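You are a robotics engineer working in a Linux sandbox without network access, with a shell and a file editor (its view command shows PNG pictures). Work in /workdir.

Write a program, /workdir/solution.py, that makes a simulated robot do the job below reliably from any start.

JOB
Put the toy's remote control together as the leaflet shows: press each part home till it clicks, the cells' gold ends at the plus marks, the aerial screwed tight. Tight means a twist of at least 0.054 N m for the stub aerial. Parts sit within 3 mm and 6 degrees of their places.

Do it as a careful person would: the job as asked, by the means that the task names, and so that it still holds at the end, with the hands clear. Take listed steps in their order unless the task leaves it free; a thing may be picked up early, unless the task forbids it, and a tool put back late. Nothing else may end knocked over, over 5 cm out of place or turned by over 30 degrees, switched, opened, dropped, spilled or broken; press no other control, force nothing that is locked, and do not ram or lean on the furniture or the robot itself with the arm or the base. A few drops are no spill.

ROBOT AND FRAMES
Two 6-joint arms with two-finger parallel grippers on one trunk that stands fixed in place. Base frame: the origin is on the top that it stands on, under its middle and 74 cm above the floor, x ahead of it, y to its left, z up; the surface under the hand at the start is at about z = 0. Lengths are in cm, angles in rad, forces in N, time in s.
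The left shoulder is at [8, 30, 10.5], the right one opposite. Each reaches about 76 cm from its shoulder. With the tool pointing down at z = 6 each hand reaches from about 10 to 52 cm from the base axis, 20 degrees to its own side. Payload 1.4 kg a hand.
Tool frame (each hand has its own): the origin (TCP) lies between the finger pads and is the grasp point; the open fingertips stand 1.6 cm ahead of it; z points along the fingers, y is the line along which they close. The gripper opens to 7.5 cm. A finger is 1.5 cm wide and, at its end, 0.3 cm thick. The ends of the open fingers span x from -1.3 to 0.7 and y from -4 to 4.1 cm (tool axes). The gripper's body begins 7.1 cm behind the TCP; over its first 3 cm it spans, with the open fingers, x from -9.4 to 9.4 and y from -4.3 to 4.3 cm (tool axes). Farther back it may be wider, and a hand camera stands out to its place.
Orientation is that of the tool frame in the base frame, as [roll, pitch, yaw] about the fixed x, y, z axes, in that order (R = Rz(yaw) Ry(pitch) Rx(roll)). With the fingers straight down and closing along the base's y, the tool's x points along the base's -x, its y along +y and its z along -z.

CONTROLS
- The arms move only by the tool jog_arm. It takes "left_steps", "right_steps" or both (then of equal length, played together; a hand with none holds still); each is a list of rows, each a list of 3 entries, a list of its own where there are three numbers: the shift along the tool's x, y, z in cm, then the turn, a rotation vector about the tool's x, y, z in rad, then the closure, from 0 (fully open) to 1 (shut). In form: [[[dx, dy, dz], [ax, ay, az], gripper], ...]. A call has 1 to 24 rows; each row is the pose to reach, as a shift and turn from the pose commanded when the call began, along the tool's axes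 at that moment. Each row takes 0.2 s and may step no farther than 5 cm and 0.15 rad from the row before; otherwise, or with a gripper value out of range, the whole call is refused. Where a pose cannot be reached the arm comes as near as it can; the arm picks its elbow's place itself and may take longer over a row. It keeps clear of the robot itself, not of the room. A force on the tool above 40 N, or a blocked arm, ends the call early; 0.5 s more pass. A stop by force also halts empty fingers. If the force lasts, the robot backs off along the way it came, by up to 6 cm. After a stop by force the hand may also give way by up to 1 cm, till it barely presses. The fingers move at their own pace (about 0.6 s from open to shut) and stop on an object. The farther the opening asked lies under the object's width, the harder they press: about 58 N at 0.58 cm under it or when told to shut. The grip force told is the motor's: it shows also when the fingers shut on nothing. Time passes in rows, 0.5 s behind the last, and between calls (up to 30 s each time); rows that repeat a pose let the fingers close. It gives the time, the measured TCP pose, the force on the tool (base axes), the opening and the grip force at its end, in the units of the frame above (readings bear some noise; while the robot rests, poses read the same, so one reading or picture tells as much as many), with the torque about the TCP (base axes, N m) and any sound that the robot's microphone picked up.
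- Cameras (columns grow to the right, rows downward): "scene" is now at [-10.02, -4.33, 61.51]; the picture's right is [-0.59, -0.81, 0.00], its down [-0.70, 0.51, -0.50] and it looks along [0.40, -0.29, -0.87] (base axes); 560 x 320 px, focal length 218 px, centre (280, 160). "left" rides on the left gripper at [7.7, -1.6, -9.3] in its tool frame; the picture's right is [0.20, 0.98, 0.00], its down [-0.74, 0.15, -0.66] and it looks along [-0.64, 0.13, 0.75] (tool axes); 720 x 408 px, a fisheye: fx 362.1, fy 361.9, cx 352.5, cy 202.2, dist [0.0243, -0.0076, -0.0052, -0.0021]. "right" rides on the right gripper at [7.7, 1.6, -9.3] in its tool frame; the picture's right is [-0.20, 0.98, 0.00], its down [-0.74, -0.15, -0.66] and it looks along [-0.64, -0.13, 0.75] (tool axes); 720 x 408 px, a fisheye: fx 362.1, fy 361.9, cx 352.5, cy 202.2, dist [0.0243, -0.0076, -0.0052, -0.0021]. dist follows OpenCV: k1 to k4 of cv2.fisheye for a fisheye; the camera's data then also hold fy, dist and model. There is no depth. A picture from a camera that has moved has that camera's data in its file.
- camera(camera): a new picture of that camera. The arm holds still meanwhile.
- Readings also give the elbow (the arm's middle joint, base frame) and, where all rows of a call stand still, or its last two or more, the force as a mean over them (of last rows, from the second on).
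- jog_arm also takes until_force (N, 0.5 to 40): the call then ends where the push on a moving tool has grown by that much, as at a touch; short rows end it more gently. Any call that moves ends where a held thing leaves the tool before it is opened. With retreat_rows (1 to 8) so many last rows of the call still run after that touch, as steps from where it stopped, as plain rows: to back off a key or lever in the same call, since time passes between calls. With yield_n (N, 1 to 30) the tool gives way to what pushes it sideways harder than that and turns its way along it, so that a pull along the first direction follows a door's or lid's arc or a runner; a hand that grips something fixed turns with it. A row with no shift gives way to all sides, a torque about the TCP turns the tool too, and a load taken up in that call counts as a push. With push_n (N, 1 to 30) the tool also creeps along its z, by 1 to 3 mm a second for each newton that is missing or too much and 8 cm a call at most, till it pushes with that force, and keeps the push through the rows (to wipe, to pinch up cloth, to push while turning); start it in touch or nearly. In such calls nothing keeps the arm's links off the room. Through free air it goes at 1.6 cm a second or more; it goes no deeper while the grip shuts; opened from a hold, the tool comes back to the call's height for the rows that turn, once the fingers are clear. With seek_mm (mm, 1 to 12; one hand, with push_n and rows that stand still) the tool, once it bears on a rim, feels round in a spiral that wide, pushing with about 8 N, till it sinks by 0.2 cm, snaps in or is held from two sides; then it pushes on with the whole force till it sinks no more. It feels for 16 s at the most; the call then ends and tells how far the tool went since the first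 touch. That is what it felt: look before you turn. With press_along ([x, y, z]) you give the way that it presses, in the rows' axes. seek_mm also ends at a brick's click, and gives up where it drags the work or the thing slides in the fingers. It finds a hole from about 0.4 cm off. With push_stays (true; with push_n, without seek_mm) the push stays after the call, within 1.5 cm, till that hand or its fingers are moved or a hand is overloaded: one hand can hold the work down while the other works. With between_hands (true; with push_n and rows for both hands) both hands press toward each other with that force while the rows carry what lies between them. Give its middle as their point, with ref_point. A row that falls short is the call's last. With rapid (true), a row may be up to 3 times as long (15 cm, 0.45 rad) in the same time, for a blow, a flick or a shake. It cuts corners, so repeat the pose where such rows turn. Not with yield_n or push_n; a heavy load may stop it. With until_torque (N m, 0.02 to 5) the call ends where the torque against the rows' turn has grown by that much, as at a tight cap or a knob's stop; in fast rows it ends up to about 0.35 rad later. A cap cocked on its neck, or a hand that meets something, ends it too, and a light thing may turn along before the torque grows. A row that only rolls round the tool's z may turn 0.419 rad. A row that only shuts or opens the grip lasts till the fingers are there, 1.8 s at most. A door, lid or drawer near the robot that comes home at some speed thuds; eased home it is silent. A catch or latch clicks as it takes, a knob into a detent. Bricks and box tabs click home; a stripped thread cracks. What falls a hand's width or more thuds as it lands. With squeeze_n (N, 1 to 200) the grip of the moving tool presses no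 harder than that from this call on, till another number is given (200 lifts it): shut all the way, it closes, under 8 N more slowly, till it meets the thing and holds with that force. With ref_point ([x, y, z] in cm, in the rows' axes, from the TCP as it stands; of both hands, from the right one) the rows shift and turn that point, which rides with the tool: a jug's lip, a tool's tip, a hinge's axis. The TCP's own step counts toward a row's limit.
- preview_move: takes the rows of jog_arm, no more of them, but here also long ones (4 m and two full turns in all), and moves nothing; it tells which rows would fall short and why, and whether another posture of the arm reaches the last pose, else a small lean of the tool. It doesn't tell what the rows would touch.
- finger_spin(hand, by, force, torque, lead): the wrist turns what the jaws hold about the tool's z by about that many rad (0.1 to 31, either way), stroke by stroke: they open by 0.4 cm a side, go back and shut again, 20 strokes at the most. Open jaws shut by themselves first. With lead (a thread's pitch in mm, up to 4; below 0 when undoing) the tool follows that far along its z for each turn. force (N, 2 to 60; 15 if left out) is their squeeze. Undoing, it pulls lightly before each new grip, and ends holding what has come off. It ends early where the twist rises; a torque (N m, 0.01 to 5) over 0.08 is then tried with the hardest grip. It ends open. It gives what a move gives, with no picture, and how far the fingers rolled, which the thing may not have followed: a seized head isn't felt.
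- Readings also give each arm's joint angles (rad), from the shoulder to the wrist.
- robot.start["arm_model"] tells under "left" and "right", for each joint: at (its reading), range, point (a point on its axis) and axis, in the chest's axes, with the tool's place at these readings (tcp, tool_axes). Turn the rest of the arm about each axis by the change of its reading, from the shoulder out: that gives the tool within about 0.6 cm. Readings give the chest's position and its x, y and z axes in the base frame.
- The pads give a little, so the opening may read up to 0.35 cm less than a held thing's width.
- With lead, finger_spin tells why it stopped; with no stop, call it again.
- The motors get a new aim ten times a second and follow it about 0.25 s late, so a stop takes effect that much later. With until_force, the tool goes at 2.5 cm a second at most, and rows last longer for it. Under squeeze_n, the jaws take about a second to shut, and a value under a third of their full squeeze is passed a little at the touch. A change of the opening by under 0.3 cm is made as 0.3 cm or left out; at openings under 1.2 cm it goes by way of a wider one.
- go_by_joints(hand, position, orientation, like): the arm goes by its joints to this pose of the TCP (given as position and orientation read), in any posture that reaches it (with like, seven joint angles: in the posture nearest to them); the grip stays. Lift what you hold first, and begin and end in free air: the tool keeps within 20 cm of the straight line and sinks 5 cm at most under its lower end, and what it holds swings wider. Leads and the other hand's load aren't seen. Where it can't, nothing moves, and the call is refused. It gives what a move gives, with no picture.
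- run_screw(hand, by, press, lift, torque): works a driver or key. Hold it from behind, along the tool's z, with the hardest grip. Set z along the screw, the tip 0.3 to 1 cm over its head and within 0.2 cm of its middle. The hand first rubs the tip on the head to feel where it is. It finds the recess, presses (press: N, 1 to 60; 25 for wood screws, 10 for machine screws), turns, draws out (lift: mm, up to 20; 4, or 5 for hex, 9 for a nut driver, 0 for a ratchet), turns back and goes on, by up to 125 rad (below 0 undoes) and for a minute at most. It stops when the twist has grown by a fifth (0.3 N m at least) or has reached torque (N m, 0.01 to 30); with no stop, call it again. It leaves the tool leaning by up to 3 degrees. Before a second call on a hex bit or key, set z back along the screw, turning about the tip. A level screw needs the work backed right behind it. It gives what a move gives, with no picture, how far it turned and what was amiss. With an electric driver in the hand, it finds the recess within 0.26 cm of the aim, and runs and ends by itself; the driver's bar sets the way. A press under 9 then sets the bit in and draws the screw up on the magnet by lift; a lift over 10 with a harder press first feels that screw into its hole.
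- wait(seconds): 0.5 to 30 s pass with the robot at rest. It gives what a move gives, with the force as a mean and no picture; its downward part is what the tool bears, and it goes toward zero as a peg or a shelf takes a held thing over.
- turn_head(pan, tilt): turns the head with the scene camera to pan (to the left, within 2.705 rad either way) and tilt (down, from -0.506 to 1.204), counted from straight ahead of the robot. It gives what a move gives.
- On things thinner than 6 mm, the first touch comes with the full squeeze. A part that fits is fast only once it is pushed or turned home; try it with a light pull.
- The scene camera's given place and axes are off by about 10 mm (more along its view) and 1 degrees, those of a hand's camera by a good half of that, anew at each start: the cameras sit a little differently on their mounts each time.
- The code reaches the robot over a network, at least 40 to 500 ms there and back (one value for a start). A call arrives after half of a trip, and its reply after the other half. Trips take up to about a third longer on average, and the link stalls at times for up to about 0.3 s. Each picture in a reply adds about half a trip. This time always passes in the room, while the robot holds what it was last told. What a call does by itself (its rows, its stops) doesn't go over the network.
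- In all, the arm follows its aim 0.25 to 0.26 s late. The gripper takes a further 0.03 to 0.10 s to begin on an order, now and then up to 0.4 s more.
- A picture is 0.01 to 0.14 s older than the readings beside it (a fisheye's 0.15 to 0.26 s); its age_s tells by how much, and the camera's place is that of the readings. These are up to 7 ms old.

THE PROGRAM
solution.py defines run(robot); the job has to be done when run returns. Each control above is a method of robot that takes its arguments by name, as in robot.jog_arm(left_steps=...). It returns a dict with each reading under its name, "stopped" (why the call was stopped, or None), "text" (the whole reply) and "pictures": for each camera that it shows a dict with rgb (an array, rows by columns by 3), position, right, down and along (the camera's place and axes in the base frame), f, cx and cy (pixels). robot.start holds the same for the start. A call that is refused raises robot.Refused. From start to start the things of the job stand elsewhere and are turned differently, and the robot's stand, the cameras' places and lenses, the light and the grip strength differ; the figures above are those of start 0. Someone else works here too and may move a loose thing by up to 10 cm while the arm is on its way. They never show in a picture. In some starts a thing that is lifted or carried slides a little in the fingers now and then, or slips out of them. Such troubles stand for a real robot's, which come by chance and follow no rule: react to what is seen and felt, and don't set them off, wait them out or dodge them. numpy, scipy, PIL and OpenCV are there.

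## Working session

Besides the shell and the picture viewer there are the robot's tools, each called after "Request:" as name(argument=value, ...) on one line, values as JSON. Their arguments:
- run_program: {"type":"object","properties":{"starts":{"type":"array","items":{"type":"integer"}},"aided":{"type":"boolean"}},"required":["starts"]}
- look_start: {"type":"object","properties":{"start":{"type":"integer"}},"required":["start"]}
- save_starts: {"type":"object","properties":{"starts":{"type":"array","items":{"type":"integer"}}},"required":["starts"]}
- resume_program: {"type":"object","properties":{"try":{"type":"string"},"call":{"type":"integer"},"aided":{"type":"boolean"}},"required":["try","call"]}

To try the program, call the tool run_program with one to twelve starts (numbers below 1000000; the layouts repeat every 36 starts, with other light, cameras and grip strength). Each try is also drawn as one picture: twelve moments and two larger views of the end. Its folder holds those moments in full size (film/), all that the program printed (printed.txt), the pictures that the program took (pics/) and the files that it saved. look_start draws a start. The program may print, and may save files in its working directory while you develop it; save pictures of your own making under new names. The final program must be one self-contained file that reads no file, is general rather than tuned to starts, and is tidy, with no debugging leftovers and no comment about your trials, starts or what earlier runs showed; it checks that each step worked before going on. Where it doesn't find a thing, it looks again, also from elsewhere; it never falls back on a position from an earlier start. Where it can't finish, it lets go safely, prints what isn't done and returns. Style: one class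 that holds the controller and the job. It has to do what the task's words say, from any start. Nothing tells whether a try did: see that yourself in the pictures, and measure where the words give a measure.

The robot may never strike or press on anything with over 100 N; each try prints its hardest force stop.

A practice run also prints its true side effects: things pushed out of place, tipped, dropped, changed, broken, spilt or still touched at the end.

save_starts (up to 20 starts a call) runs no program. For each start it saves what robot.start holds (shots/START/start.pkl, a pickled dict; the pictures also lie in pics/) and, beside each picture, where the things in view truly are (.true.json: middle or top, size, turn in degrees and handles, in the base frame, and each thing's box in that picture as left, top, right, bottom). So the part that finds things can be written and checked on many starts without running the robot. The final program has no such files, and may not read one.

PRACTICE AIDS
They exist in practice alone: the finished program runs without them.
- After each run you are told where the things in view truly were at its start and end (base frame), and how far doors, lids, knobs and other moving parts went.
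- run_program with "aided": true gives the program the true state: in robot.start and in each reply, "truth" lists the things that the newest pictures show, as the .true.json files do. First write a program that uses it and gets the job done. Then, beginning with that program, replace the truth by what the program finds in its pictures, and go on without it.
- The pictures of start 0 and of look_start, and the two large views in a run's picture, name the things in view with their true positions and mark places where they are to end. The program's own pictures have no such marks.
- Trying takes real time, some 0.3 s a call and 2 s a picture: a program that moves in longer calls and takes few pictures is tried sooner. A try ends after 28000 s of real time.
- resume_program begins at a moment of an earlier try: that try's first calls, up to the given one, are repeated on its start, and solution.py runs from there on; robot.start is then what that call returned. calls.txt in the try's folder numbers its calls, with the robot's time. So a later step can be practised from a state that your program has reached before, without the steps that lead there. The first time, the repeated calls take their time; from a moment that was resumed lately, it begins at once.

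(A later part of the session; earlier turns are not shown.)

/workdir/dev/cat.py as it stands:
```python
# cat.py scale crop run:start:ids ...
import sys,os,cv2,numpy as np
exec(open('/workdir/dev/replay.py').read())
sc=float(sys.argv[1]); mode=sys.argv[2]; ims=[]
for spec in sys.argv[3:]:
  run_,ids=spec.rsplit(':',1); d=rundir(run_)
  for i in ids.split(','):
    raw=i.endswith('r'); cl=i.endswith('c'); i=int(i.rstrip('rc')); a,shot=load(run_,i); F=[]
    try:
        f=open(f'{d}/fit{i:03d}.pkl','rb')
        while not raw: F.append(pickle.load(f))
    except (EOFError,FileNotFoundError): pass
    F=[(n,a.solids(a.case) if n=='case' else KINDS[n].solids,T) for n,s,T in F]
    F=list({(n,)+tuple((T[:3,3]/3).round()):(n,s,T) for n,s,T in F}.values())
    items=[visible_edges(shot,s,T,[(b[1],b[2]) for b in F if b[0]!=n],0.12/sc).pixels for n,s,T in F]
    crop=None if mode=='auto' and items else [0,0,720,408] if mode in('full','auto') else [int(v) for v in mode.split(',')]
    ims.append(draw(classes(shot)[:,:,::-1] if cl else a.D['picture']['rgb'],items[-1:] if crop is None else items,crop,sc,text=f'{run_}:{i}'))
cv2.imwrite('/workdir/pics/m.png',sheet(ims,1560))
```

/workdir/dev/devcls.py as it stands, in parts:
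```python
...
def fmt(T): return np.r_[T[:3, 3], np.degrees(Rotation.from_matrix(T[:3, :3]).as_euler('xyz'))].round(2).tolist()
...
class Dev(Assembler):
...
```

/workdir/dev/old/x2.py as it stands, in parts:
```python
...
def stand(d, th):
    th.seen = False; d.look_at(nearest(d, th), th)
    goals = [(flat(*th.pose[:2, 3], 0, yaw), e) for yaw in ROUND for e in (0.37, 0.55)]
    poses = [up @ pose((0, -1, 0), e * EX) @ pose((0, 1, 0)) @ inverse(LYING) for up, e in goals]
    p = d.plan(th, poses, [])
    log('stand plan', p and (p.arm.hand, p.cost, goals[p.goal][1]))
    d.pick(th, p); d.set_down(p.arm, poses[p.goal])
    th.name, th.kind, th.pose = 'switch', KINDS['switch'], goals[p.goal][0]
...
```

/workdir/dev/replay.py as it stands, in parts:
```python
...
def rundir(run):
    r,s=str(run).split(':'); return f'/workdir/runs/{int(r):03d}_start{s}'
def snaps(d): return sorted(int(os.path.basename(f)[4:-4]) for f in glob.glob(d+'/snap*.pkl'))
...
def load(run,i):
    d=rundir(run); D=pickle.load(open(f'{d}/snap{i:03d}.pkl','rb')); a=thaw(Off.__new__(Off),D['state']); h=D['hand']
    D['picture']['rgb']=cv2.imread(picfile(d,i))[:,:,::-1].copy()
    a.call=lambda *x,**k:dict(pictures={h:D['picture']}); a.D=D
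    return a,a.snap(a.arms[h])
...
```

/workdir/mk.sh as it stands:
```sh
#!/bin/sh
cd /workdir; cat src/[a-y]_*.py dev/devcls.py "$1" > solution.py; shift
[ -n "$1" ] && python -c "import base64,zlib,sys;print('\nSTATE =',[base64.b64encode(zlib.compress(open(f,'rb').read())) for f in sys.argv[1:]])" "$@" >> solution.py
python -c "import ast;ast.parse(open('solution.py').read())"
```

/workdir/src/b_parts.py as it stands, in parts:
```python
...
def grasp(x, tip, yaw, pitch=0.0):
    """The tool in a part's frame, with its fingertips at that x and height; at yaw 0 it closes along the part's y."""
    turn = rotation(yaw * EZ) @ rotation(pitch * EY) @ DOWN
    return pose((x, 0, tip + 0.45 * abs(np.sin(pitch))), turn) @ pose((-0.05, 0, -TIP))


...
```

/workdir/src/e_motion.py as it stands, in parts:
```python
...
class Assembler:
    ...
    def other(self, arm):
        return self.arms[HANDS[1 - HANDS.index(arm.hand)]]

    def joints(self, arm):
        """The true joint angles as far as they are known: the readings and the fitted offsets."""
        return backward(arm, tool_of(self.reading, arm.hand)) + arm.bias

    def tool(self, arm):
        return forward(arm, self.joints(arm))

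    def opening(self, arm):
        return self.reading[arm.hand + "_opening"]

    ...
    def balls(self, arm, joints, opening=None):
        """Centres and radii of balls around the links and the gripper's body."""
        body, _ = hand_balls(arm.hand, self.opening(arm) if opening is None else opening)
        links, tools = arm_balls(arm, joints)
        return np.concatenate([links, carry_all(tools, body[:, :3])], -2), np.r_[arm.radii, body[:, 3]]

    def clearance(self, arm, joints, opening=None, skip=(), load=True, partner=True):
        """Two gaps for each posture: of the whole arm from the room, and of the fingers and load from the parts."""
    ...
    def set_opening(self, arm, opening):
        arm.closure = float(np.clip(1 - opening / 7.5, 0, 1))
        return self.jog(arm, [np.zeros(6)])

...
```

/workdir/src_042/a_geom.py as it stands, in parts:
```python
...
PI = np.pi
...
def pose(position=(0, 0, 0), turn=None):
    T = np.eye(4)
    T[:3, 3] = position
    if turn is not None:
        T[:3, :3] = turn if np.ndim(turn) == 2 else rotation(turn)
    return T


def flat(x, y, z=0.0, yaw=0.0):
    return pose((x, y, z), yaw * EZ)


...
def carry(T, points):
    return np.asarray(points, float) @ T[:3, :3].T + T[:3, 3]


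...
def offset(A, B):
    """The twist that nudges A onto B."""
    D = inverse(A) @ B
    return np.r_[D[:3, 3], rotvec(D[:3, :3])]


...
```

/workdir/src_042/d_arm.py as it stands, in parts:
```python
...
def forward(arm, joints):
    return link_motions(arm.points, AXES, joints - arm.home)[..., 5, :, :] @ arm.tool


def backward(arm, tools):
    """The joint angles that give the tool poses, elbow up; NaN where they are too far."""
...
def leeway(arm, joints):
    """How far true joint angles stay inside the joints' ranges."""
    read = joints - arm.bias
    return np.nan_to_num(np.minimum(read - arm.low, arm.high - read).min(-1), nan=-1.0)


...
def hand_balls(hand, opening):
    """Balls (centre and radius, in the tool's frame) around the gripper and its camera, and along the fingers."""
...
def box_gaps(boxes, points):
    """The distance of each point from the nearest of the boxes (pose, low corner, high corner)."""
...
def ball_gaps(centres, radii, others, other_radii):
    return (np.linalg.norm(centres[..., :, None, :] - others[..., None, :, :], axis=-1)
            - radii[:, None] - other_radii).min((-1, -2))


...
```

View /workdir/pics/m.png

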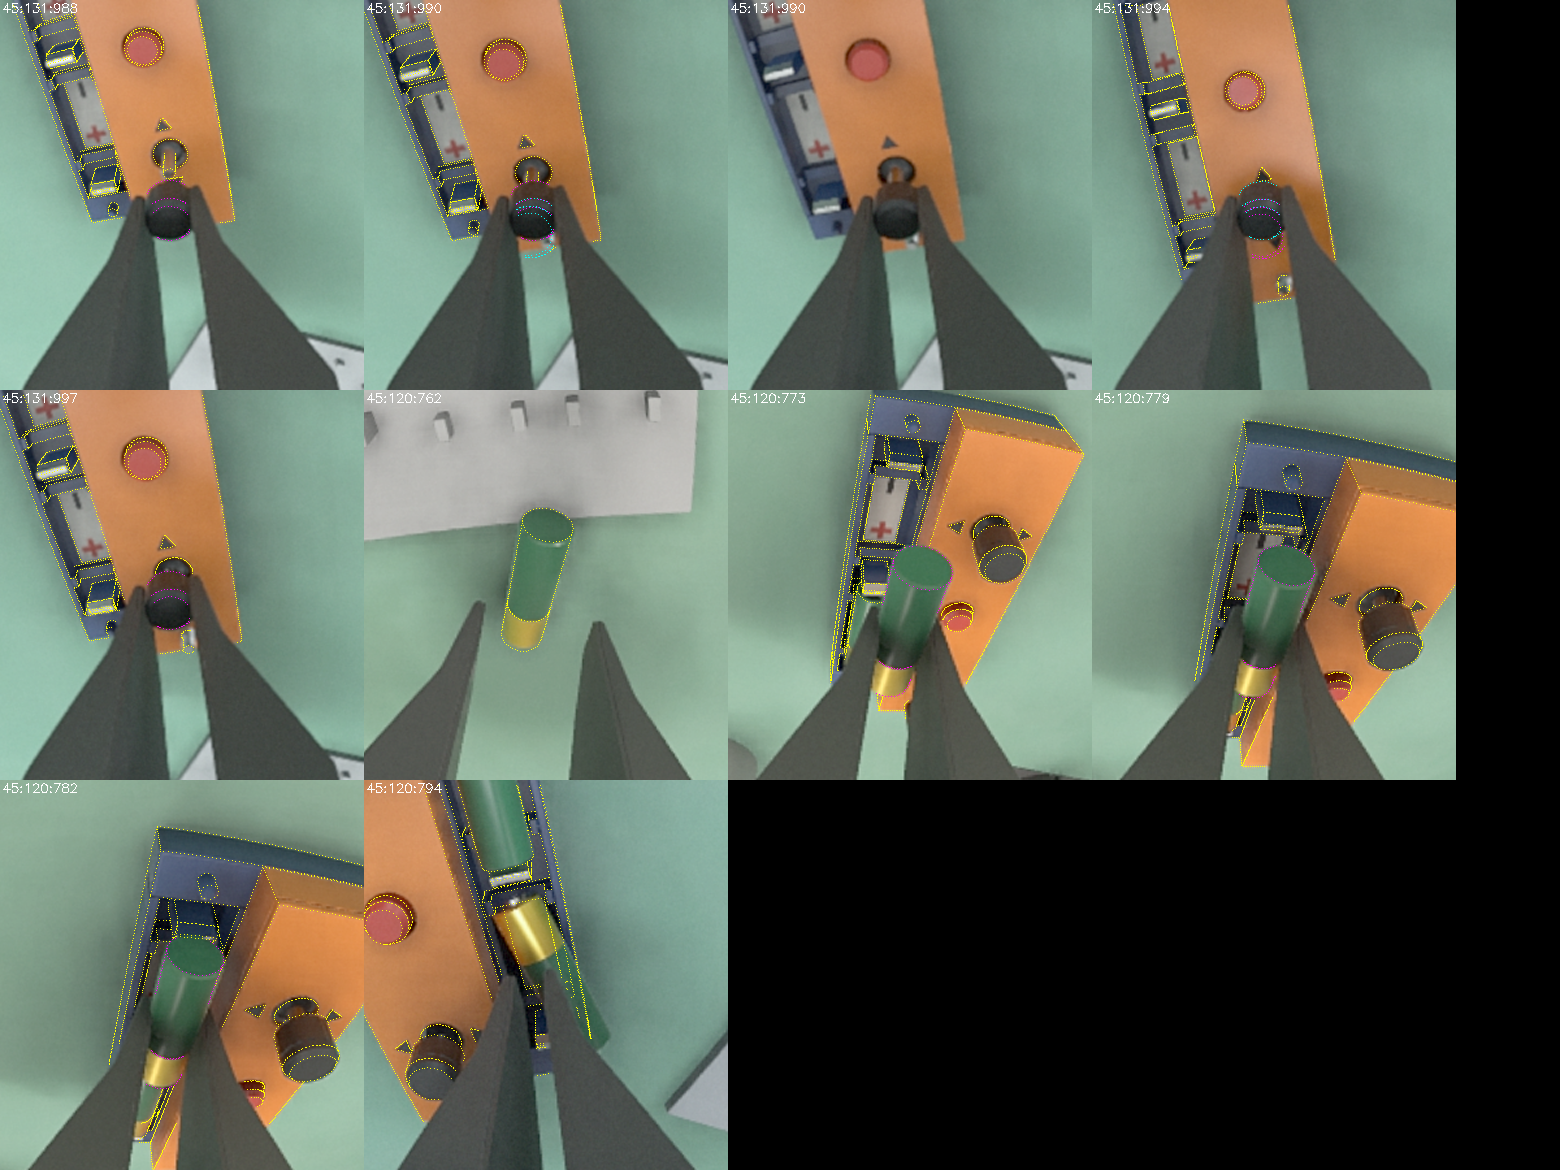

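```bash
cd /workdir; export OMP_NUM_THREADS=1; sed -n '/SLIP/,/does not sit/p' runs/045_start128/log.txt | grep -v " loc .*case q\|   miss\|   press\|  at \|(True" | cut -c1-140 | head -60; python dev/cat.py 1.2 200,0,520,300 45:128:171,178,181,204,229
```

```text
   SLIP switch [30.34, -2.8, 6.33, -0.07, -0.09, 61.87] since grip 5.5
   LANDED [([29.5, -1.7, 3.6], [2.3, 5.0], 73.0, 0)]
 loc 171 r switch q0.89 s0.80 n224 [28.36, -2.03, 2.25, -0.04, -0.43, 72.78] e1.2 0.2s
   plan c171 ('switch', 'right', (0.6787629687352342), (0.0))
 loc 174 r switch q0.82 s0.78 n206 [28.45, -1.89, 2.27, 1.18, 0.45, 74.07] e1.0 0.2s
 loc 177 r switch q0.87 s0.76 n272 [28.55, -2.01, 2.41, 0.65, -0.14, 73.0] e1.0 0.2s
   touch c183 2.19 1.27 1.21 -179.2 0.12 12.53 F 0.0 0.6 4.6 o 3.61
   floor c183 -1.1986985442065763
 loc 177 r switch q0.47 s0.57 n168 [27.93, -1.82, 1.21, -0.14, -0.2, 73.27] e1.6 0.2s
   grip c189 2.77 52.3 [0.5, -0.2, -0.3]
   hold c189 [0.19, -0.21, 0.1] [-0.5, -0.5, 0.1]
   TROUBLE c189 the grip on the switch failed
 loc 195 r switch q0.82 s0.76 n214 [27.87, -2.1, 2.12, -0.27, -0.59, 84.37] e1.2 0.2s
   plan c195 ('switch', 'left', (0.7460882337292163), (0.0))
 loc 199 l switch q0.86 s0.83 n260 [27.53, -2.2, 2.67, -0.41, 0.2, 85.01] e1.5 0.2s
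 loc 201 l switch q0.87 s0.75 n258 [27.49, -2.29, 2.68, -0.34, -0.24, 85.01] e1.6 0.2s
   touch c204 1.85 0.6 1.65 179.82 1.19 -168.58 F 0.9 -0.2 3.8 o 3.57
   floor c204 -1.0685965091969916
 loc 201 l switch None 0.1s
   TROUBLE c204 the switch is not where it was
 loc 211 r switch q0.80 s0.75 n203 [27.89, -2.12, 2.08, -0.38, -0.25, 85.14] e1.1 0.2s
   plan c211 ('switch', 'right', (1.5778372286933728), (0.09394830741135647))
 loc 214 r switch q0.89 s0.77 n253 [27.78, -2.26, 2.24, -0.01, -0.46, 84.83] e1.3 0.2s
 loc 217 r switch q0.93 s0.79 n282 [27.74, -2.15, 2.25, -0.1, -0.84, 84.59] e1.3 0.2s
   touch c219 1.89 0.94 2.0 -179.21 1.32 -79.11 F 0.7 1.8 4.9 o 3.5
   floor c219 -0.33521876195757305
 loc 217 r switch q0.70 s0.75 n195 [27.77, -2.0, 2.0, 0.38, -0.97, 85.15] e1.2 0.1s
   grip c225 1.94 52.0 [-0.4, -0.7, 0.3]
   hold c225 [0.05, 0.02, 0.23] [-0.1, -0.3, 0.0]
 held 228 switch () q0.65 s0.60 n149 d [0.01, -0.05, -0.06] [-0.2, -0.2, 0.3] open 1.94
 held 231 switch () q0.60 s0.59 n137 d [0.0, 0.01, 0.0] [-0.4, 0.3, -0.3] open 1.94
 held 233 switch () q0.48 s0.59 n128 d [0.01, -0.01, 0.0] [0.2, 0.5, 0.0] open 1.94
 held 235 switch () q0.56 s0.59 n136 d [-0.0, 0.01, -0.01] [0.1, -0.3, 0.3] open 1.94
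 held 237 switch () q0.50 s0.58 n130 d [0.0, -0.01, 0.0] [-0.1, 0.3, -0.3] open 1.94
   touch c239 4.06 1.22 1.58 0.07 -0.01 0.35 F -0.1 -0.5 3.6 o 1.94
 held 240 switch () q0.54 s0.57 n125 d [-0.07, 0.01, 0.02] [-0.8, -2.2, -0.0] open 1.94
   TAP c240 4.13 1.2 1.6 0.87 -2.27 0.43 F -0.1 -0.5 3.6 o 1.94
      truth [([3.91, 1.23, 3.2], [1.9, 4.6], 1, 0)]
   tips c259 [-0.05, -0.02, -0.92] [-0.1, 0.2, 0.2]
   touch c260 4.39 1.17 2.98 179.86 -0.19 179.78 F 0.2 0.3 4.3 o 1.25
   TROUBLE c269 the switch does not sit homeTraceback (most recent call last):
  File "/workdir/dev/cat.py", line 8, in <module>
    raw=i.endswith('r'); cl=i.endswith('c'); i=int(i.rstrip('rc')); a,shot=load(run_,i); F=[]
                                                                           ~~~~^^^^^^^^
  File "<string>", line 14, in load
FileNotFoundError: [Errno 2] No such file or directory: '/workdir/runs/045_start128/snap178.pkl'
```

```bash
cd /workdir; export OMP_NUM_THREADS=1; sed -n '/^STEP 10/,/TROUBLE/p' runs/045_start129/log.txt | grep -v " loc .*case q\|   miss\|  at \|(True" | cut -c1-125 | head -50; sed -n '/TROUBLE/,$p' runs/045_start129/log.txt | head -8 | cut -c1-250; grep -h "hardest\|force" runs/045_start{129,131}/log.txt | cut -c1-200
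```

```text
STEP 10 aerial CHECKPOINT 415
 loc 418 l aerial q0.95 s0.73 n182 [26.21, 13.61, 0.63, -1.01, -0.33, 16.84] e0.6 0.2s
   plan c418 ('aerial', 'right', (2.152802448803394), (0.1528024488033939))
 loc 422 r aerial q0.92 s0.63 n166 [26.2, 13.96, 1.01, -0.26, -0.44, 7.26] e0.8 0.2s
 loc 427 r aerial q0.87 s0.62 n196 [26.16, 14.0, 1.04, 1.17, -4.23, 8.5] e0.9 0.2s
   touch c429 14.66 -10.38 1.14 156.05 1.09 31.85 F 0.0 -2.6 4.3 o 2.06
   floor c429 -0.3896866293318677
 loc 427 r aerial q0.69 s0.59 n155 [26.36, 13.9, 0.66, 2.04, -3.3, 12.37] e0.6 0.1s
   grip c434 1.27 57.3 [-0.7, -1.4, 4.2]
   hold c434 [-0.14, -0.09, 0.04] [-9.7, 16.2, 0.0]
 held 439 aerial () q0.36 s0.56 n61 d [0.02, 0.05, 0.01] [0.9, -0.2, 0.0] open 1.27
 held 442 aerial () q0.81 s0.71 n112 d [0.0, 0.01, 0.0] [-0.1, 0.0, 0.0] open 1.27
 held 444 aerial () q0.71 s0.62 n108 d [-0.04, 0.0, -0.0] [-0.1, -0.4, -0.1] open 1.27
   touch c446 6.89 1.13 3.33 -0.07 0.11 120.01 F 0.5 -0.1 3.3 o 1.27
 held 447 aerial () q0.75 s0.63 n105 d [-0.09, -0.03, 0.04] [0.1, -1.5, -0.0] open 1.27
   TAP c447 6.77 1.15 3.26 -2.85 -0.86 120.24 F 0.5 -0.1 3.3 o 1.27
      truth [([6.91, 1.27, 6.6], [3.0, 10.2], 21, 2)]
   press c448 6.78 1.24 3.14 -3.08 -0.94 120.02 F 0.7 1.2 10.5 o 1.27
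   press c449 6.72 1.11 3.24 -2.91 -0.65 119.95 F 0.1 -0.6 2.6 o 1.27
 held 450 aerial () q0.78 s0.66 n108 d [0.02, 0.02, 0.0] [-0.5, -1.0, -0.0] open 1.27
   TAP c450 6.73 1.12 3.27 -2.65 -0.94 120.01 F 0.1 -0.6 2.6 o 1.27
      truth [([6.89, 1.17, 6.6], [3.0, 10.2], 21, 1)]
   touch c452 7.27 1.19 3.39 -0.43 -0.01 120.08 F 0.7 1.0 4.1 o 1.27
 held 453 aerial () q0.62 s0.63 n82 d [-0.01, 0.01, 0.01] [-0.3, -1.3, -0.0] open 1.27
   TAP c453 6.69 1.07 3.33 -2.04 -0.74 119.98 F 0.7 1.0 4.1 o 1.27
      truth [([6.89, 1.17, 6.6], [3.0, 10.2], 22, 2)]
   touch c455 6.81 1.16 3.42 -0.32 -0.09 119.99 F 0.4 0.1 3.2 o 1.27
 held 456 aerial () q0.62 s0.63 n76 d [-0.03, 0.02, 0.01] [-0.3, -1.1, -0.0] open 1.27
   TAP c456 6.66 1.08 3.37 -1.72 -0.73 119.91 F 0.4 0.1 3.2 o 1.27
      truth [([6.91, 1.27, 6.6], [3.0, 10.2], 22, 2)]
   touch c459 6.93 1.18 3.44 -0.28 -0.04 119.93 F 0.3 0.3 4.0 o 1.27
 held 460 aerial () q0.81 s0.68 n96 d [-0.05, 0.0, 0.02] [-0.0, -1.9, 0.0] open 1.27
   TAP c460 6.67 1.1 3.35 -2.28 -1.0 119.79 F 0.3 0.3 4.0 o 1.27
      truth [([6.94, 1.36, 6.6], [3.0, 10.2], 22, 3)]
   touch c462 6.93 1.07 3.48 0.26 0.21 120.06 F -0.5 0.5 3.6 o 1.27
 held 463 aerial () q0.84 s0.64 n94 d [-0.01, -0.04, 0.01] [0.3, -1.0, 0.1] open 1.27
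   TAP c463 6.69 1.09 3.36 -2.06 -0.53 119.79 F -0.5 0.5 3.6 o 1.27
      truth [([7.08, 1.31, 6.7], [3.0, 10.3], 21, 4)]
   touch c465 6.83 0.97 3.42 0.2 0.03 120.07 F -0.2 0.9 4.0 o 1.27
 held 466 aerial () q0.76 s0.60 n89 d [-0.05, 0.0, 0.02] [-0.1, -1.5, -0.1] open 1.27
   TAP c466 6.69 1.11 3.37 -1.78 -0.6 119.85 F -0.2 0.9 4.0 o 1.27
      truth [([7.2, 1.38, 6.7], [3.0, 10.3], 22, 5)]
   touch c468 6.79 1.11 3.34 0.18 -0.08 120.12 F 0.7 0.5 3.4 o 1.27
 held 469 aerial () q0.56 s0.49 n70 d [0.04, 0.04, 0.0] [-0.8, -0.6, -0.4] open 1.27
   TAP c469 6.61 1.05 3.38 1.4 0.08 119.79 F 0.7 0.5 3.4 o 1.27
      truth [([7.1, 1.19, 6.6], [3.0, 10.3], 21, 4)]
   touch c472 6.96 1.19 3.41 0.37 0.25 119.77 F -0.7 0.6 4.4 o 1.27
 held 473 aerial () q0.58 s0.53 n69 d [-0.01, 0.0, 0.0] [0.2, -0.8, -0.0] open 1.27
   TAP c473 6.6 1.06 3.41 0.44 -0.26 119.29 F -0.7 0.6 4.4 o 1.27
      truth [([7.1, 1.19, 6.6], [3.0, 10.2], 21, 3)]
   TROUBLE c482 the aerial does not go onto its pins
      at insert:1590 < bring:1925 < fit_part:2001
   touch c492 0.72 -9.33 2.61 1.54 -0.97 -78.8 F 1.5 -5.4 15.2 o 1.27
   !! c493 stopped in row 1 (right hand): the force on the tool passed its limit at 40 N (the readings are from after the stop); the commanded pose is now the measured one ['stopped in row 1 (right hand): the force on the tool passed its limit at 40 
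 loc 499 l case q0.86 s0.62 n1206 [21.71, 5.61, 0.34, -0.64, 0.73, -24.84] e0.4 1.8s
 loc 501 l aerial q0.78 s0.77 n147 [28.95, 3.51, 2.71, 1.01, 1.3, 15.19] e0.8 0.1s
   plan c501 ('aerial', 'left', (8.221724118543218), (7.429203673205103))
 loc 504 l aerial None 0.2s
   !! c493 stopped in row 1 (right hand): the force on the tool passed its limit at 40 N (the readings are from after the stop); the commanded pose is now the measured one ['stopped in row 1 (right ha
   !! c1711 stopped in row 10 (left hand): the force on the tool passed its limit at 40 N (the readings are from after the stop); the commanded pose is now the measured one ['stopped in row 10 (left h
```

```bash
cd /workdir; export OMP_NUM_THREADS=1; sed -n '/^STEP 1/,$p' runs/045_start123/log.txt | head -24 | cut -c1-220; echo; for s in 121 125 131; do grep -B4 -A1 "out of reach\|finds no way" runs/045_start$s/log.txt | grep -v " loc \| held " | cut -c1-200; done | head -50; python dev/cat.py 0.7 full 45:123:$(ls runs/045_start123/snap*.pkl | sed 's/.*snap0*//;s/.pkl//' | awk '$1>90&&$1<112' | paste -sd,)
```

```text
STEP 1 settle_case CHECKPOINT 90
 loc 92 r case q0.79 s0.77 n1400 [5.7, -13.89, 0.31, 0.02, 0.56, -24.51] e0.8 0.5s
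   station c92 ((13.57056519210468), (0.0145976216621867), ([24.,  0.]), (2.6179938779914944))
   plan c92 ('case', 'right', (1.036565578527589), (0.0291952433243734))
   !! c94 None ["right hand out of reach, approached as far as the arm can: row 9 (row 9: the arm would meet the robot's body; short by 0.2 cm and 0.087 rad)"]
 loc 97 r case q0.84 s0.77 n1353 [5.78, -13.84, 0.28, -0.04, 0.85, -24.9] e0.9 0.3s
   !! c98 None ["right hand out of reach, approached as far as the arm can: row 2 (row 2: the arm would meet the robot's body; short by 1.7 cm and 0.017 rad)"]
 loc 99 r case q0.83 s0.77 n1350 [5.62, -13.82, 0.26, 0.03, 0.98, -24.58] e0.7 0.2s
   !! c100 None ["right hand out of reach, approached as far as the arm can: row 1 (row 1: the arm would meet the robot's body; short by 0.6 cm and 0.0 rad)"]
   !! c101 None ["right hand out of reach, approached as far as the arm can: row 1 (row 1: the arm would meet the robot's body; short by 0.0 cm and 0.0 rad)"]
   TROUBLE c101 a pose is out of reach
      at jog:939 < jog:2164 < touch:1405 < touch:2158 < pick:1464 < fetch:1376 < settle_case:1870
 loc 104 r case q0.76 s0.76 n1315 [5.71, -13.94, 0.29, -0.03, 0.73, -24.5] e0.8 0.2s
 loc 106 r case q0.71 s0.75 n1283 [5.74, -13.95, 0.21, -0.01, 0.55, -24.61] e0.9 0.5s
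   station c106 ((15.587756896198725), (0.015060695734545921), ([24.,  0.]), (2.6179938779914944))
   plan c106 ('case', 'right', (1.495242246994931), (0.030121391469091843))
   !! c108 None ["right hand out of reach, approached as far as the arm can: row 15 (row 15: the arm would meet the robot's body; short by 0.7 cm and 0.157 rad)"]
   !! c110 None ["right hand out of reach, approached as far as the arm can: row 3 (row 3: the arm would meet the robot's body; short by 0.4 cm and 0.035 rad)"]
   !! c112 None ["right hand out of reach, approached as far as the arm can: row 2 (row 2: the arm would meet the robot's body; short by 0.9 cm and 0.017 rad)"]
   TROUBLE c113 the right arm finds no way
      at go:1022 < travel:1042 < pick:1455 < fetch:1376 < settle_case:1870
 loc 116 r case q0.76 s0.78 n1312 [5.76, -13.95, 0.22, 0.06, 0.62, -24.65] e0.9 0.2s
 loc 118 r case q0.76 s0.76 n1298 [5.73, -13.99, 0.18, -0.2, 0.45, -24.57] e0.9 0.2s
   station c118 ((15.931728041814464), (0.02037640872891536), ([24.,  0.]), (2.6179938779914944))

   hold c513 [-0.08, 0.03, -0.09] [0.2, 0.1, 0.0]
   TROUBLE c516 the case is not where it was
      at compare:1506 < compare:2150 < approach:1549 < bring:1923 < fit_part:2001
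   !! c522 None ["left hand out of reach, approached as far as the arm can: row 1 (row 1: the arm would meet the robot's body; short by 0.7 cm and 0.017 rad)"]
   touch c523 6.5 7.42 1.55 1.03 -0.31 179.29 F 2.2 2.2 4.6 o 3.72
--
   plan c1132 ('cell', 'left', (4.4403740418229765), (2.2352418717675926))
   !! c1138 None ["left hand out of reach, approached as far as the arm can: row 2 (row 2: the arm would meet the robot's body; short by 0.6 cm and 0.0 rad)"]
   !! c1139 None ["left hand out of reach, approached as far as the arm can: row 1 (row 1: the arm would meet the robot's body; short by 0.0 cm and 0.0 rad)"]
   TROUBLE c1139 a pose is out of reach
      at jog:939 < jog:2164 < touch:1405 < touch:2158 < pick:1464 < fetch:1376 < bring:1920 < fit_part:2001
--
   plan c1219 ('battery cover', 'left', (0.4590158417745497), (0.0))
   !! c1230 None ["left hand out of reach, approached as far as the arm can: row 1 (row 1: the arm would meet the robot's body; short by 0.0 cm and 0.0 rad)"]
   TROUBLE c1230 a pose is out of reach
      at jog:939 < jog:2164 < touch:1405 < touch:2158 < pick:1464 < fetch:1376 < bring:1920 < fit_part:2001
--
   plan c1238 ('battery cover', 'left', (1.4483747077586844), (0.0))
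   !! c1246 None ["left hand out of reach, approached as far as the arm can: row 3 (row 3: the arm would meet the robot's body; short by 0.7 cm and 0.0 rad)"]
   !! c1247 None ["left hand out of reach, approached as far as the arm can: row 1 (row 1: the arm would meet the robot's body; short by 0.0 cm and 0.0 rad)"]
   TROUBLE c1247 a pose is out of reach
      at jog:939 < jog:2164 < touch:1405 < touch:2158 < pick:1464 < fetch:1376 < bring:1920 < fit_part:2001
   floor c391 0.015028316946733344
   grip c396 2.52 51.9 [0.0, 0.5, -0.9]
   hold c396 [0.09, -0.07, 0.01] [-0.1, -0.0, -0.0]
   TROUBLE c401 the right arm finds no way
      at go:1022 < travel:1042 < approach:1548 < bring:1923 < fit_part:2001
STEP 5 button CHECKPOINT 245
   plan c247 ('button', 'right', (3.478372523586663), (0.0))
   relay c247 ('right', (3.038785663288902), ([26., -6.]))
   !! c249 None ["right hand out of reach, approached as far as the arm can: row 7 (row 7: the arm would meet the robot's body; short by 0.7 cm and 0.105 rad)"]
   !! c251 None ["right hand out of reach, approached as far as the arm can: row 3 (row 3: the arm would meet the robot's body; short by 0.4 cm and 0.035 rad)"]
   !! c253 None ["right hand out of reach, approached as far as the arm can: row 2 (row 2: the arm would meet the robot's body; short by 0.8 cm and 0.017 rad)"]
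   TROUBLE c254 the right arm finds no way
      at go:1022 < travel:1042 < pick:1455 < fetch:1380 < bring:1920 < fit_part:2001
   plan c260 ('button', 'right', (3.796703818658339), (0.0))
   relay c260 ('right', (3.7301860343364295), ([26., -6.]))
   !! c262 None ["right hand out of reach, approached as far as the arm can: row 8 (row 8: the arm would meet the robot's body; short by 1.0 cm and 0.14 rad)"]
   !! c264 None ["right hand out of reach, approached as far as the arm can: row 3 (row 3: the arm would meet the robot's body; short by 0.6 cm and 0.035 rad)"]
   !! c266 None ["right hand out of reach, approached as far as the arm can: row 2 (row 2: the arm would meet the robot's body; short by 0.6 cm and 0.0 rad)"]
   TROUBLE c267 the right arm finds no way
      at go:1022 < travel:1042 < pick:1455 < fetch:1380 < bring:1920 < fit_part:2001
```

View /workdir/pics/m.png

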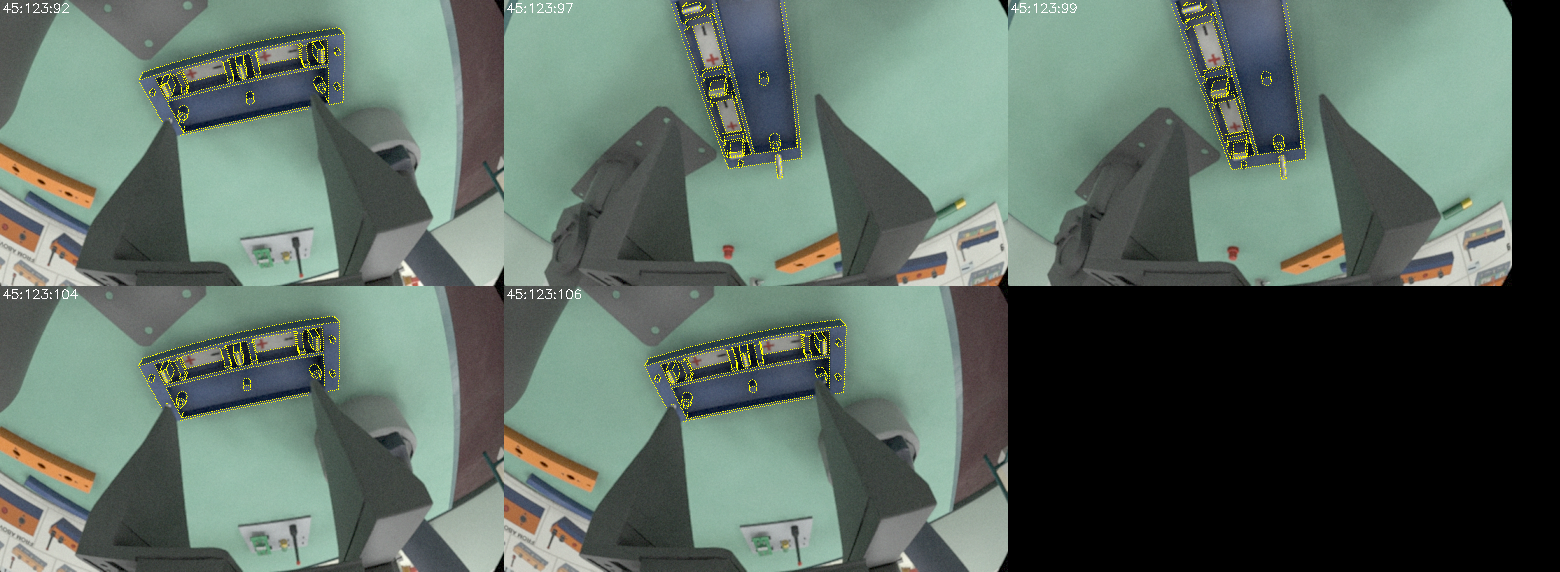

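```bash
cd /workdir; ls dev; ls runs/044*/ runs/043*/ | head -20; cat dev/prev*.py 2>/dev/null | head -70; head -5 runs/045_start123/calls.txt | cut -c1-300; sed -n 95,103p runs/045_start123/calls.txt | cut -c1-300
```

```text
an1.py
base.py
case.pkl
case_cams.npy
cat.py
col0.pkl
col0.py
d1a.pkl
d1b.pkl
data1.py
devcls.py
ed.py
edges.py
fing.pkl
fing0.py
fing1.py
fingV.pkl
fit0.py
fit_battery-cell.pkl
fit_battery-cover.pkl
fit_circuit-board.pkl
fit_face-cover.pkl
fit_horn-button.pkl
fit_lever-knob.pkl
fit_lever-switch.pkl
fit_parts-rest.pkl
fit_radio-module.pkl
fit_remote-control-case.pkl
fit_stub-aerial.pkl
fkdata.pkl
fkerr.py
kin.py
lay.py
leaf.py
lg.sh
lib.py
m_all.py
m_case.py
m_case2.py
m_ref.py
mock.py
mont.py
none.py
old
ov.sh
par_battery-cell.pkl
par_battery-cover.pkl
par_circuit-board.pkl
par_face-cover.pkl
par_horn-button.pkl
par_lever-knob.pkl
par_lever-switch.pkl
par_parts-rest.pkl
par_radio-module.pkl
par_stub-aerial.pkl
pick.py
plot.py
r_aer.py
r_cell.py
refit.py
replay.py
show.py
smoke.sh
sweep.py
sweep_21.pkl
sweep_3.pkl
t_fing.py
t_ik.py
t_loc.py
t_reach.py
top.py
x_prev.py
x_prev2.py
x_survey.py
runs/043_start0/:
calls.txt
film
film.png
log.txt
pics
prev.pkl
printed.txt
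solution.py

runs/044_start0/:
calls.txt
film
film.png
log.txt
pics
printed.txt
solution.py
1 1.6 s turn_head
2 1.7 s camera
3 3.6 s turn_head
4 3.7 s camera
5 6.2 s turn_head
95 200.6 s jog_arm
96 202.6 s jog_arm
97 202.7 s camera
98 204.0 s jog_arm
99 204.1 s camera
100 205.2 s jog_arm
101 206.0 s jog_arm
102 207.7 s jog_arm
103 211.2 s jog_arm
```

```bash
cd /workdir; cat dev/x_prev.py; echo ----; cat dev/x_prev2.py; cut -c1-260 runs/044_start0/log.txt | head -12; python -c "
import pickle;D=pickle.load(open('runs/043_start0/prev.pkl','rb'));print(type(D),len(D));print(str(D[:2])[:1200])"; cat dev/t_reach.py | head -30
```

```text
def run(robot):
    d = Dev(robot); rng = np.random.default_rng(0); out = []
    for hand in HANDS:
        arm = d.arms[hand]; arm.caution = 0
        for opening in (2.5, 5.0):
            d.set_opening(arm, opening); n = 0
            while n < 220:
                r, b = rng.uniform(5, 14), rng.uniform(-0.6, 0.6)
                T = flat(*(arm.points[0, :2] + r * np.array([np.cos(b), np.sin(b)])), rng.choice([0, 0, 2, 4]), b + rng.uniform(-2.2, 2.2)) @ pose(turn=(rng.uniform(-.3, .3), 0, 0)) @ grasp(0, 0.3, 0, rng.uniform(-0.9, 0.9))
                q = backward(arm, T)
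                if leeway(arm, q) < 0.02: continue
                room = d.clearance(arm, q[None], opening, partner=False)[0][0]
                if not -5 < room < 2.5: continue
                out1 = shifted(T, 9 * np.array([np.cos(b), np.sin(b), 0.3]))
                if leeway(arm, backward(arm, out1)) < 0.0: continue
                n += 1; T0 = d.tool(arm)
                rows = [offset(T0, X) for X in (out1, T)]
                try: text = robot.preview_move(**{hand + '_steps': [[r[:3].tolist(), r[3:].tolist(), arm.closure] for r in rows]})['text']
                except robot.Refused as e: text = 'REFUSED ' + str(e)
                out.append((hand, opening, q, T, room, text))
    pickle.dump((out, d.arms), open('prev.pkl', 'wb'))
----
def run(robot):
    d = Dev(robot)
    def test(hand, T):
        arm = d.arms[hand]; T0 = d.tool(arm)
        if leeway(arm, backward(arm, T)) < 0: return ' '
        mid = flat(28, np.sign(arm.points[0, 1]) * 10, 12) @ pose(turn=DOWN)
        rows = [offset(T0, X) for X in (mid, shifted(T, (8, 0, 2)), T)]
        text = robot.preview_move(**{hand + '_steps': [[r[:3].tolist(), r[3:].tolist(), arm.closure] for r in rows]})['text']
        return '.' if 'every row' in text else '?' if 'row 2' in text or 'row 1' in text else 'B' if 'body' in text else 'J'
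    for arm in d.arms.values(): d.set_opening(arm, 2.0)
    for hand, p, yaw, pitch in (('left', (11.9, -0.9), 101.7, 0), ('right', (19.7, 17.3), 0.4, -11.8)):
        R = Rotation.from_euler('xyz', (180, pitch, yaw), degrees=True).as_matrix()
        log(hand, 'rows z, columns dx -4..6')
        for z in (16, 13, 10, 8, 6, 4, 2): log(z, ''.join(test(hand, pose((p[0] + dx, p[1], z), R)) for dx in range(-4, 7)))
        log('rows dy')
        for dy in range(8, -9, -2): log(dy, ''.join(test(hand, pose((p[0] + dx, p[1] + dy, 4.5), R)) for dx in range(-4, 7)))
left rows z, columns dx -4..6
16 ????????   
13 ........???
10 ...........
8 ...........
6 ...........
4 ...........
2 ...........
rows dy
8 ...........
6 ...........
4 ...........
<class 'tuple'> 2
([('left', 2.5, array([-1.52915405,  0.2458488 ,  1.91466095,  0.7934758 ,  1.5591803 ,
        1.50968525]), array([[ 0.99461283,  0.1018339 ,  0.01936956, 12.10485418],
       [ 0.10365965, -0.97709477, -0.18585069, -6.09803869],
       [ 0.        ,  0.18685732, -0.98238706,  3.86653542],
       [ 0.        ,  0.        ,  0.        ,  1.        ]]), np.float64(1.6349046985974254), 'every row is in reach'), ('left', 2.5, array([-1.62099554,  0.13647371,  1.99346999,  0.88788645,  1.39848315,
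        1.64162755]), array([[ 0.97901787, -0.11938073,  0.16514314, 11.53806384],
       [-0.09836656, -0.98661343, -0.13006907, -3.00200004],
       [ 0.17846018,  0.11109539, -0.97765525,  5.93377539],
       [ 0.        ,  0.        ,  0.        ,  1.        ]]), np.float64(-0.17206982357159806), 'left hand would fall short: row 2, 3 (row 2: joint 6 at its end (1 is at the shoulder); short by 8.2 cm and 1.71 rad; no clear posture reaches the last pose from here; it does with the tool turned by [-0.157, 0.192, -0.052] rad about the base axes)'), ('left', 2.5, array([-1.9751166 , -0.54618355,  2.53181981,  0.69969633,  1.21354319,
       -0.19222684]), array([[ 0.17051651,  0.97242181,  0.
exec(open('/workdir/dev/replay.py').read())
ORDER=['case','board','lying switch','button','module','face cover','knob','aerial','cell','battery cover']
n=0
for s in range(36):
    d=world(s); n+=len(d.things)
    for name in ORDER:
        for th in [t for t in d.things if t.name==name]:
            skip=[t for t in d.things if t.name!='rest' and ORDER.index(t.name)<ORDER.index(name) and t.name!='case']
            keep=d.things; d.things=[t for t in keep if not any(t is k for k in skip) and not (t.name=='rest' and th.height>1.2 or t.name=='rest' and name=='aerial')]
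            c=d.pick_options(th).costs.min(1)
            d.things=keep
            if min(c)>2.2: print(s,name,th.truth['centre'],th.truth['yaw'],th.truth['tilt'],np.round(c,1),'r',[round(float(np.linalg.norm(th.pose[:2,3]-a.points[0,:2])),1) for a in d.arms.values()])
print(n/36)
```

```bash
cd /workdir; export OMP_NUM_THREADS=1; cat > /tmp/t.py <<'E'
exec(open('/workdir/dev/replay.py').read())
def gaps(a,arm,q,op):
    q=q[None]; c,r=a.balls(arm,q,op); c=c[0]; hand=len(arm.radii); tips=hand_balls(arm.hand,op)[1]
    ends=carry(forward(arm,q)[0],tips[:,:3]); M=np.vstack([c,ends]); S=np.r_[r,tips[:,3]]
    out=[]
    for k,b in enumerate(a.stand):
        g=box_gaps([b],M[3:])-S[3:]; out.append(f'box{k}:{g.min():.1f}@{g.argmin()+3}')
    D=np.linalg.norm(M[13:,None]-c[None,:8],axis=2)-S[13:,None]-r[:8]; i,j=np.unravel_index(D.argmin(),D.shape)
    return out+[f'self {D.min():.1f} {i+13}-{j}', hand, len(c)]
for run,i in (('45:123',97),('45:123',99)):
    a,shot=load(run,i); arm=shot.arm; q=a.joints(arm)-arm.bias
    print(run,i,fmt(a.tool(arm)),q.round(2),arm.bias.round(3),a.opening(arm),gaps(a,arm,q,a.opening(arm)),a.clearance(arm,(q+arm.bias)[None],partner=False)[0])
print(arm.points)
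E
python /tmp/t.py; for c in 522 1138 1230 1246; do grep -A2 "c$c None" runs/045_start121/log.txt | cut -c1-100 | head -3; done; grep -B8 "c1138 None" runs/045_start121/log.txt | grep " loc" | cut -c1-110;  grep -B8 "c1246 None" runs/045_start121/log.txt | grep " loc" | cut -c1-110; grep -B5 "c249 None" runs/045_start131/log.txt | grep " loc" | cut -c1-110
```

```text
45:123 97 [5.73, -13.87, 6.79, 179.91, -0.44, 155.79] [ 1.27 -0.48  2.42  1.26  1.53  1.76] [ 0.04 -0.01 -0.   -0.05  0.04 -0.03] 7.49 ['box0:7.5@35', 'box1:3.1@17', 'box2:31.1@28', 'box3:35.9@17', 'box4:5.4@60', 'box5:7.3@80', 'self 1.6 29-0', 16, 32] [2.61]
45:123 99 [5.72, -13.85, 6.54, 179.81, -0.54, 155.61] [ 1.27 -0.48  2.43  1.24  1.53  1.76] [ 0.04 -0.01  0.   -0.05  0.04 -0.03] 7.49 ['box0:7.4@35', 'box1:3.0@17', 'box2:31.0@28', 'box3:35.8@17', 'box4:5.2@60', 'box5:7.2@84', 'self 1.5 29-0', 16, 32] [2.49]
[[  5.99 -30.     6.4 ]
 [  7.99 -30.    10.49]
 [ 19.76 -30.    34.13]
 [ 44.91 -30.    36.07]
 [ 44.91 -30.    28.67]
 [ 44.91 -30.    28.67]]
   !! c522 None ["left hand out of reach, approached as far as the arm can: row 1 (row 1: the arm wo
   touch c523 6.5 7.42 1.55 1.03 -0.31 179.29 F 2.2 2.2 4.6 o 3.72
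 loc 530 r case q0.87 s0.57 n2105 [12.29, -7.96, -0.1, -0.02, 0.04, 30.11] e2.0 0.3s
   !! c1138 None ["left hand out of reach, approached as far as the arm can: row 2 (row 2: the arm w
   !! c1139 None ["left hand out of reach, approached as far as the arm can: row 1 (row 1: the arm w
   TROUBLE c1139 a pose is out of reach
   !! c1230 None ["left hand out of reach, approached as far as the arm can: row 1 (row 1: the arm w
   TROUBLE c1230 a pose is out of reach
      at jog:939 < jog:2164 < touch:1405 < touch:2158 < pick:1464 < fetch:1376 < bring:1920 < fit_pa
   !! c1246 None ["left hand out of reach, approached as far as the arm can: row 3 (row 3: the arm w
   !! c1247 None ["left hand out of reach, approached as far as the arm can: row 1 (row 1: the arm w
   TROUBLE c1247 a pose is out of reach
 loc 1132 l cell q0.87 s0.74 n123 [16.15, 49.42, 0.22, 0.01, -0.79, -159.92] e1.7 0.2s
 loc 1135 l cell q0.76 s0.58 n123 [16.17, 49.3, 0.71, -0.08, -1.56, -159.38] e1.6 0.2s
 loc 1137 l cell q0.63 s0.31 n117 [16.15, 49.23, 0.83, 0.01, -1.91, -159.54] e1.5 0.5s
 loc 1235 r case q0.65 s0.47 n1148 [11.16, -7.32, 0.04, -0.3, 0.24, 23.59] e2.0 2.4s
 loc 1238 l battery cover q0.92 s0.91 n286 [12.01, 14.39, 0.0, -1.36, 0.14, -24.54] e1.3 0.2s
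 loc 1241 l battery cover q0.92 s0.91 n277 [11.87, 14.45, 0.22, -0.09, 0.75, -24.47] e1.2 0.2s
 loc 1245 l battery cover q0.91 s0.92 n388 [11.93, 14.41, 0.16, 0.45, 0.14, -24.85] e1.2 0.2s
 loc 247 r button q0.91 s0.83 n110 [10.95, -35.81, 0.18, -0.21, 1.38, 26.55] e1.2 0.1s
```

```bash
cd /workdir; export OMP_NUM_THREADS=1; cat >> /tmp/t.py <<'E'
for run,i,dz in (('45:121',1137,1.4),('45:121',1245,1.3),('45:121',1228,2.0)):
    i=max(k for k in snaps(rundir(run)) if k<=i); a,shot=load(run,i); arm=shot.arm; T=a.tool(arm)@pose((0,0,dz)); q=backward(arm,T)-arm.bias
    print(run,i,fmt(forward(arm,q)),q.round(2),a.opening(arm),gaps(a,arm,q,a.opening(arm)),a.clearance(arm,(q+arm.bias)[None],partner=False)[0], 'other',fmt(a.tool(a.other(arm))))
E
python /tmp/t.py | tail -3
```

```text
45:121 1137 [15.9, 46.9, 2.56, -177.7, 34.09, -162.23] [ 1.3  -0.46  2.61  0.68  2.08  0.92] 3.04 ['box0:24.8@3', 'box1:11.4@7', 'box2:4.1@17', 'box3:6.9@17', 'box4:47.7@5', 'box5:50.5@7', 'self 4.2 17-0', 16, 32] [4.58] other [36.36, -30.36, 25.11, 179.66, 42.85, 178.98]
45:121 1245 [8.18, 16.47, 3.61, -179.28, -3.38, 155.1] [-1.14 -0.32  2.46  1.04  1.62 -0.71] 3.95 ['box0:10.0@87', 'box1:8.9@31', 'box2:2.1@35', 'box3:7.2@59', 'box4:30.8@29', 'box5:35.9@14', 'self 3.7 28-0', 16, 32] [4.97] other [27.06, -30.23, 19.93, -179.76, 41.92, 179.54]
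45:121 1225 [8.03, 16.53, 2.92, -179.8, -3.72, 155.27] [-1.15 -0.31  2.48  1.01  1.62 -0.72] 3.95 ['box0:9.6@31', 'box1:8.8@31', 'box2:1.6@35', 'box3:6.9@28', 'box4:30.6@29', 'box5:35.4@14', 'self 3.6 28-0', 16, 32] [4.97] other [26.85, -29.96, 20.18, 179.75, 42.46, 179.61]
```

```bash
cd /workdir; cat > dev/x_prev3.py <<'E'
def run(robot):
    d = Dev(robot); rng = np.random.default_rng(0); out = []
    tall = [(flat(*a.points[0, :2]), (-3.3, -10, 0), (3.3, 10, 6.4)) for a in d.arms.values()] + d.stand[:2]
    for hand in ('right',):
        arm = d.arms[hand]; arm.caution = 0
        for opening in (2.5, 5.0, 7.5):
            d.set_opening(arm, opening); n = 0; q0 = d.joints(arm); T0 = d.tool(arm)
            while n < 330:
                r, b = rng.uniform(5, 30), rng.uniform(-2.2, 2.2)
                T = flat(*(arm.points[0, :2] + r * np.array([np.cos(b), np.sin(b)])), rng.choice([0, 0, 2, 4, 8]), b + rng.uniform(-2.2, 2.2)) @ pose(turn=(rng.uniform(-.3, .3), 0, 0)) @ grasp(0, 0.3, 0, rng.uniform(-0.8, 0.8))
                q = backward(arm, T)
                if leeway(arm, q) < 0.02: continue
                c, rad = d.balls(arm, q[None], opening); c = c[0]; tips = hand_balls(hand, opening)[1]
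                M = np.vstack([c, carry(T, tips[:, :3])]); S = np.r_[rad, tips[:, 3]]
                g = min((box_gaps(tall, M[13:]) - S[13:]).min(), ball_gaps(M[16:], S[16:], c[:8], rad[:8]))
                if not -1.5 < g < 4.5: continue
                q1 = np.array([q[0], 0.3, 1.35, 1.3, PI / 2, q[5]])
                qs = np.vstack([np.linspace(q0, q1, 5)[1:], np.linspace(q1, q, 7)[1:]])
                rows = [offset(T0, X) for X in forward(arm, qs)]; n += 1
                try: text = robot.preview_move(**{hand + '_steps': [[r[:3].tolist(), r[3:].tolist(), arm.closure] for r in rows]})['text']
                except robot.Refused as e: text = 'REFUSED ' + str(e)
                out.append((hand, opening, q, T, g, text))
    pickle.dump((out, d.arms), open('prev.pkl', 'wb'))
E
./mk.sh dev/x_prev3.py
```

```text
(no output)
```

Request:
run_program(starts=[0], aided=true)

```text
start 0: the program ran to its end; ended at 156 s after 993 calls; force stops 0; side effects: none; picture: runs/046_start0/film.png
truly, at the start (base frame, cm): remote control case middle [22.7, -13.3, 1.7], turned -19.0 degrees; horn button middle [35.5, -25.3, 0.9], turned -48.0 degrees; battery cell middle [19.0, 7.9, 0.7], turned 19.0 degrees; battery cell middle [29.1, 6.5, 1.3], turned -52.0 degrees; circuit board middle [35.7, 6.9, 2.0], turned -113.0 degrees; lever switch middle [18.0, -26.5, 1.0], turned 47.0 degrees; lever switch middle [29.7, -33.3, 1.0], turned -152.0 degrees; radio module middle [27.1, -43.7, 0.5], turned -19.0 degrees; face cover middle [15.3, -56.9, 0.7], turned 169.0 degrees; lever knob middle [23.8, -23.9, 0.6], turned 22.0 degrees; stub aerial middle [27.4, 3.1, 4.2], turned -113.0 degrees; battery cover middle [42.3, -12.7, 0.6], turned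 93.0 degrees; parts rest middle [32.4, 7.3, 0.8], turned -113.0 degrees; remote control leaflet middle [61.1, -8.8, 13.3], turned -91.0 degrees; core pin holder middle [31.0, 61.5, 1.0], turned -90.0 degrees
truly, at the end (base frame, cm): remote control case middle [22.7, -13.3, 1.7], turned -19.0 degrees; horn button middle [35.5, -25.3, 0.9], turned -48.0 degrees; battery cell middle [19.0, 7.9, 0.7], turned 19.0 degrees; battery cell middle [29.1, 6.5, 1.3], turned -52.0 degrees; circuit board middle [35.7, 6.9, 2.0], turned -113.0 degrees; lever switch middle [18.0, -26.5, 1.0], turned 47.0 degrees; lever switch middle [29.7, -33.3, 1.0], turned -152.0 degrees; radio module middle [27.1, -43.7, 0.5], turned -19.0 degrees; face cover middle [15.3, -56.9, 0.7], turned 169.0 degrees; lever knob middle [23.8, -23.9, 0.6], turned 22.0 degrees; stub aerial middle [27.4, 3.1, 4.2], turned -113.0 degrees; battery cover middle [42.3, -12.7, 0.6], turned 93.0 degrees; parts rest middle [32.4, 7.3, 0.8], turned -113.0 degrees; remote control leaflet middle [61.1, -8.8, 13.3], turned -91.0 degrees; core pin holder middle [31.0, 61.5, 1.0], turned -90.0 degrees
```

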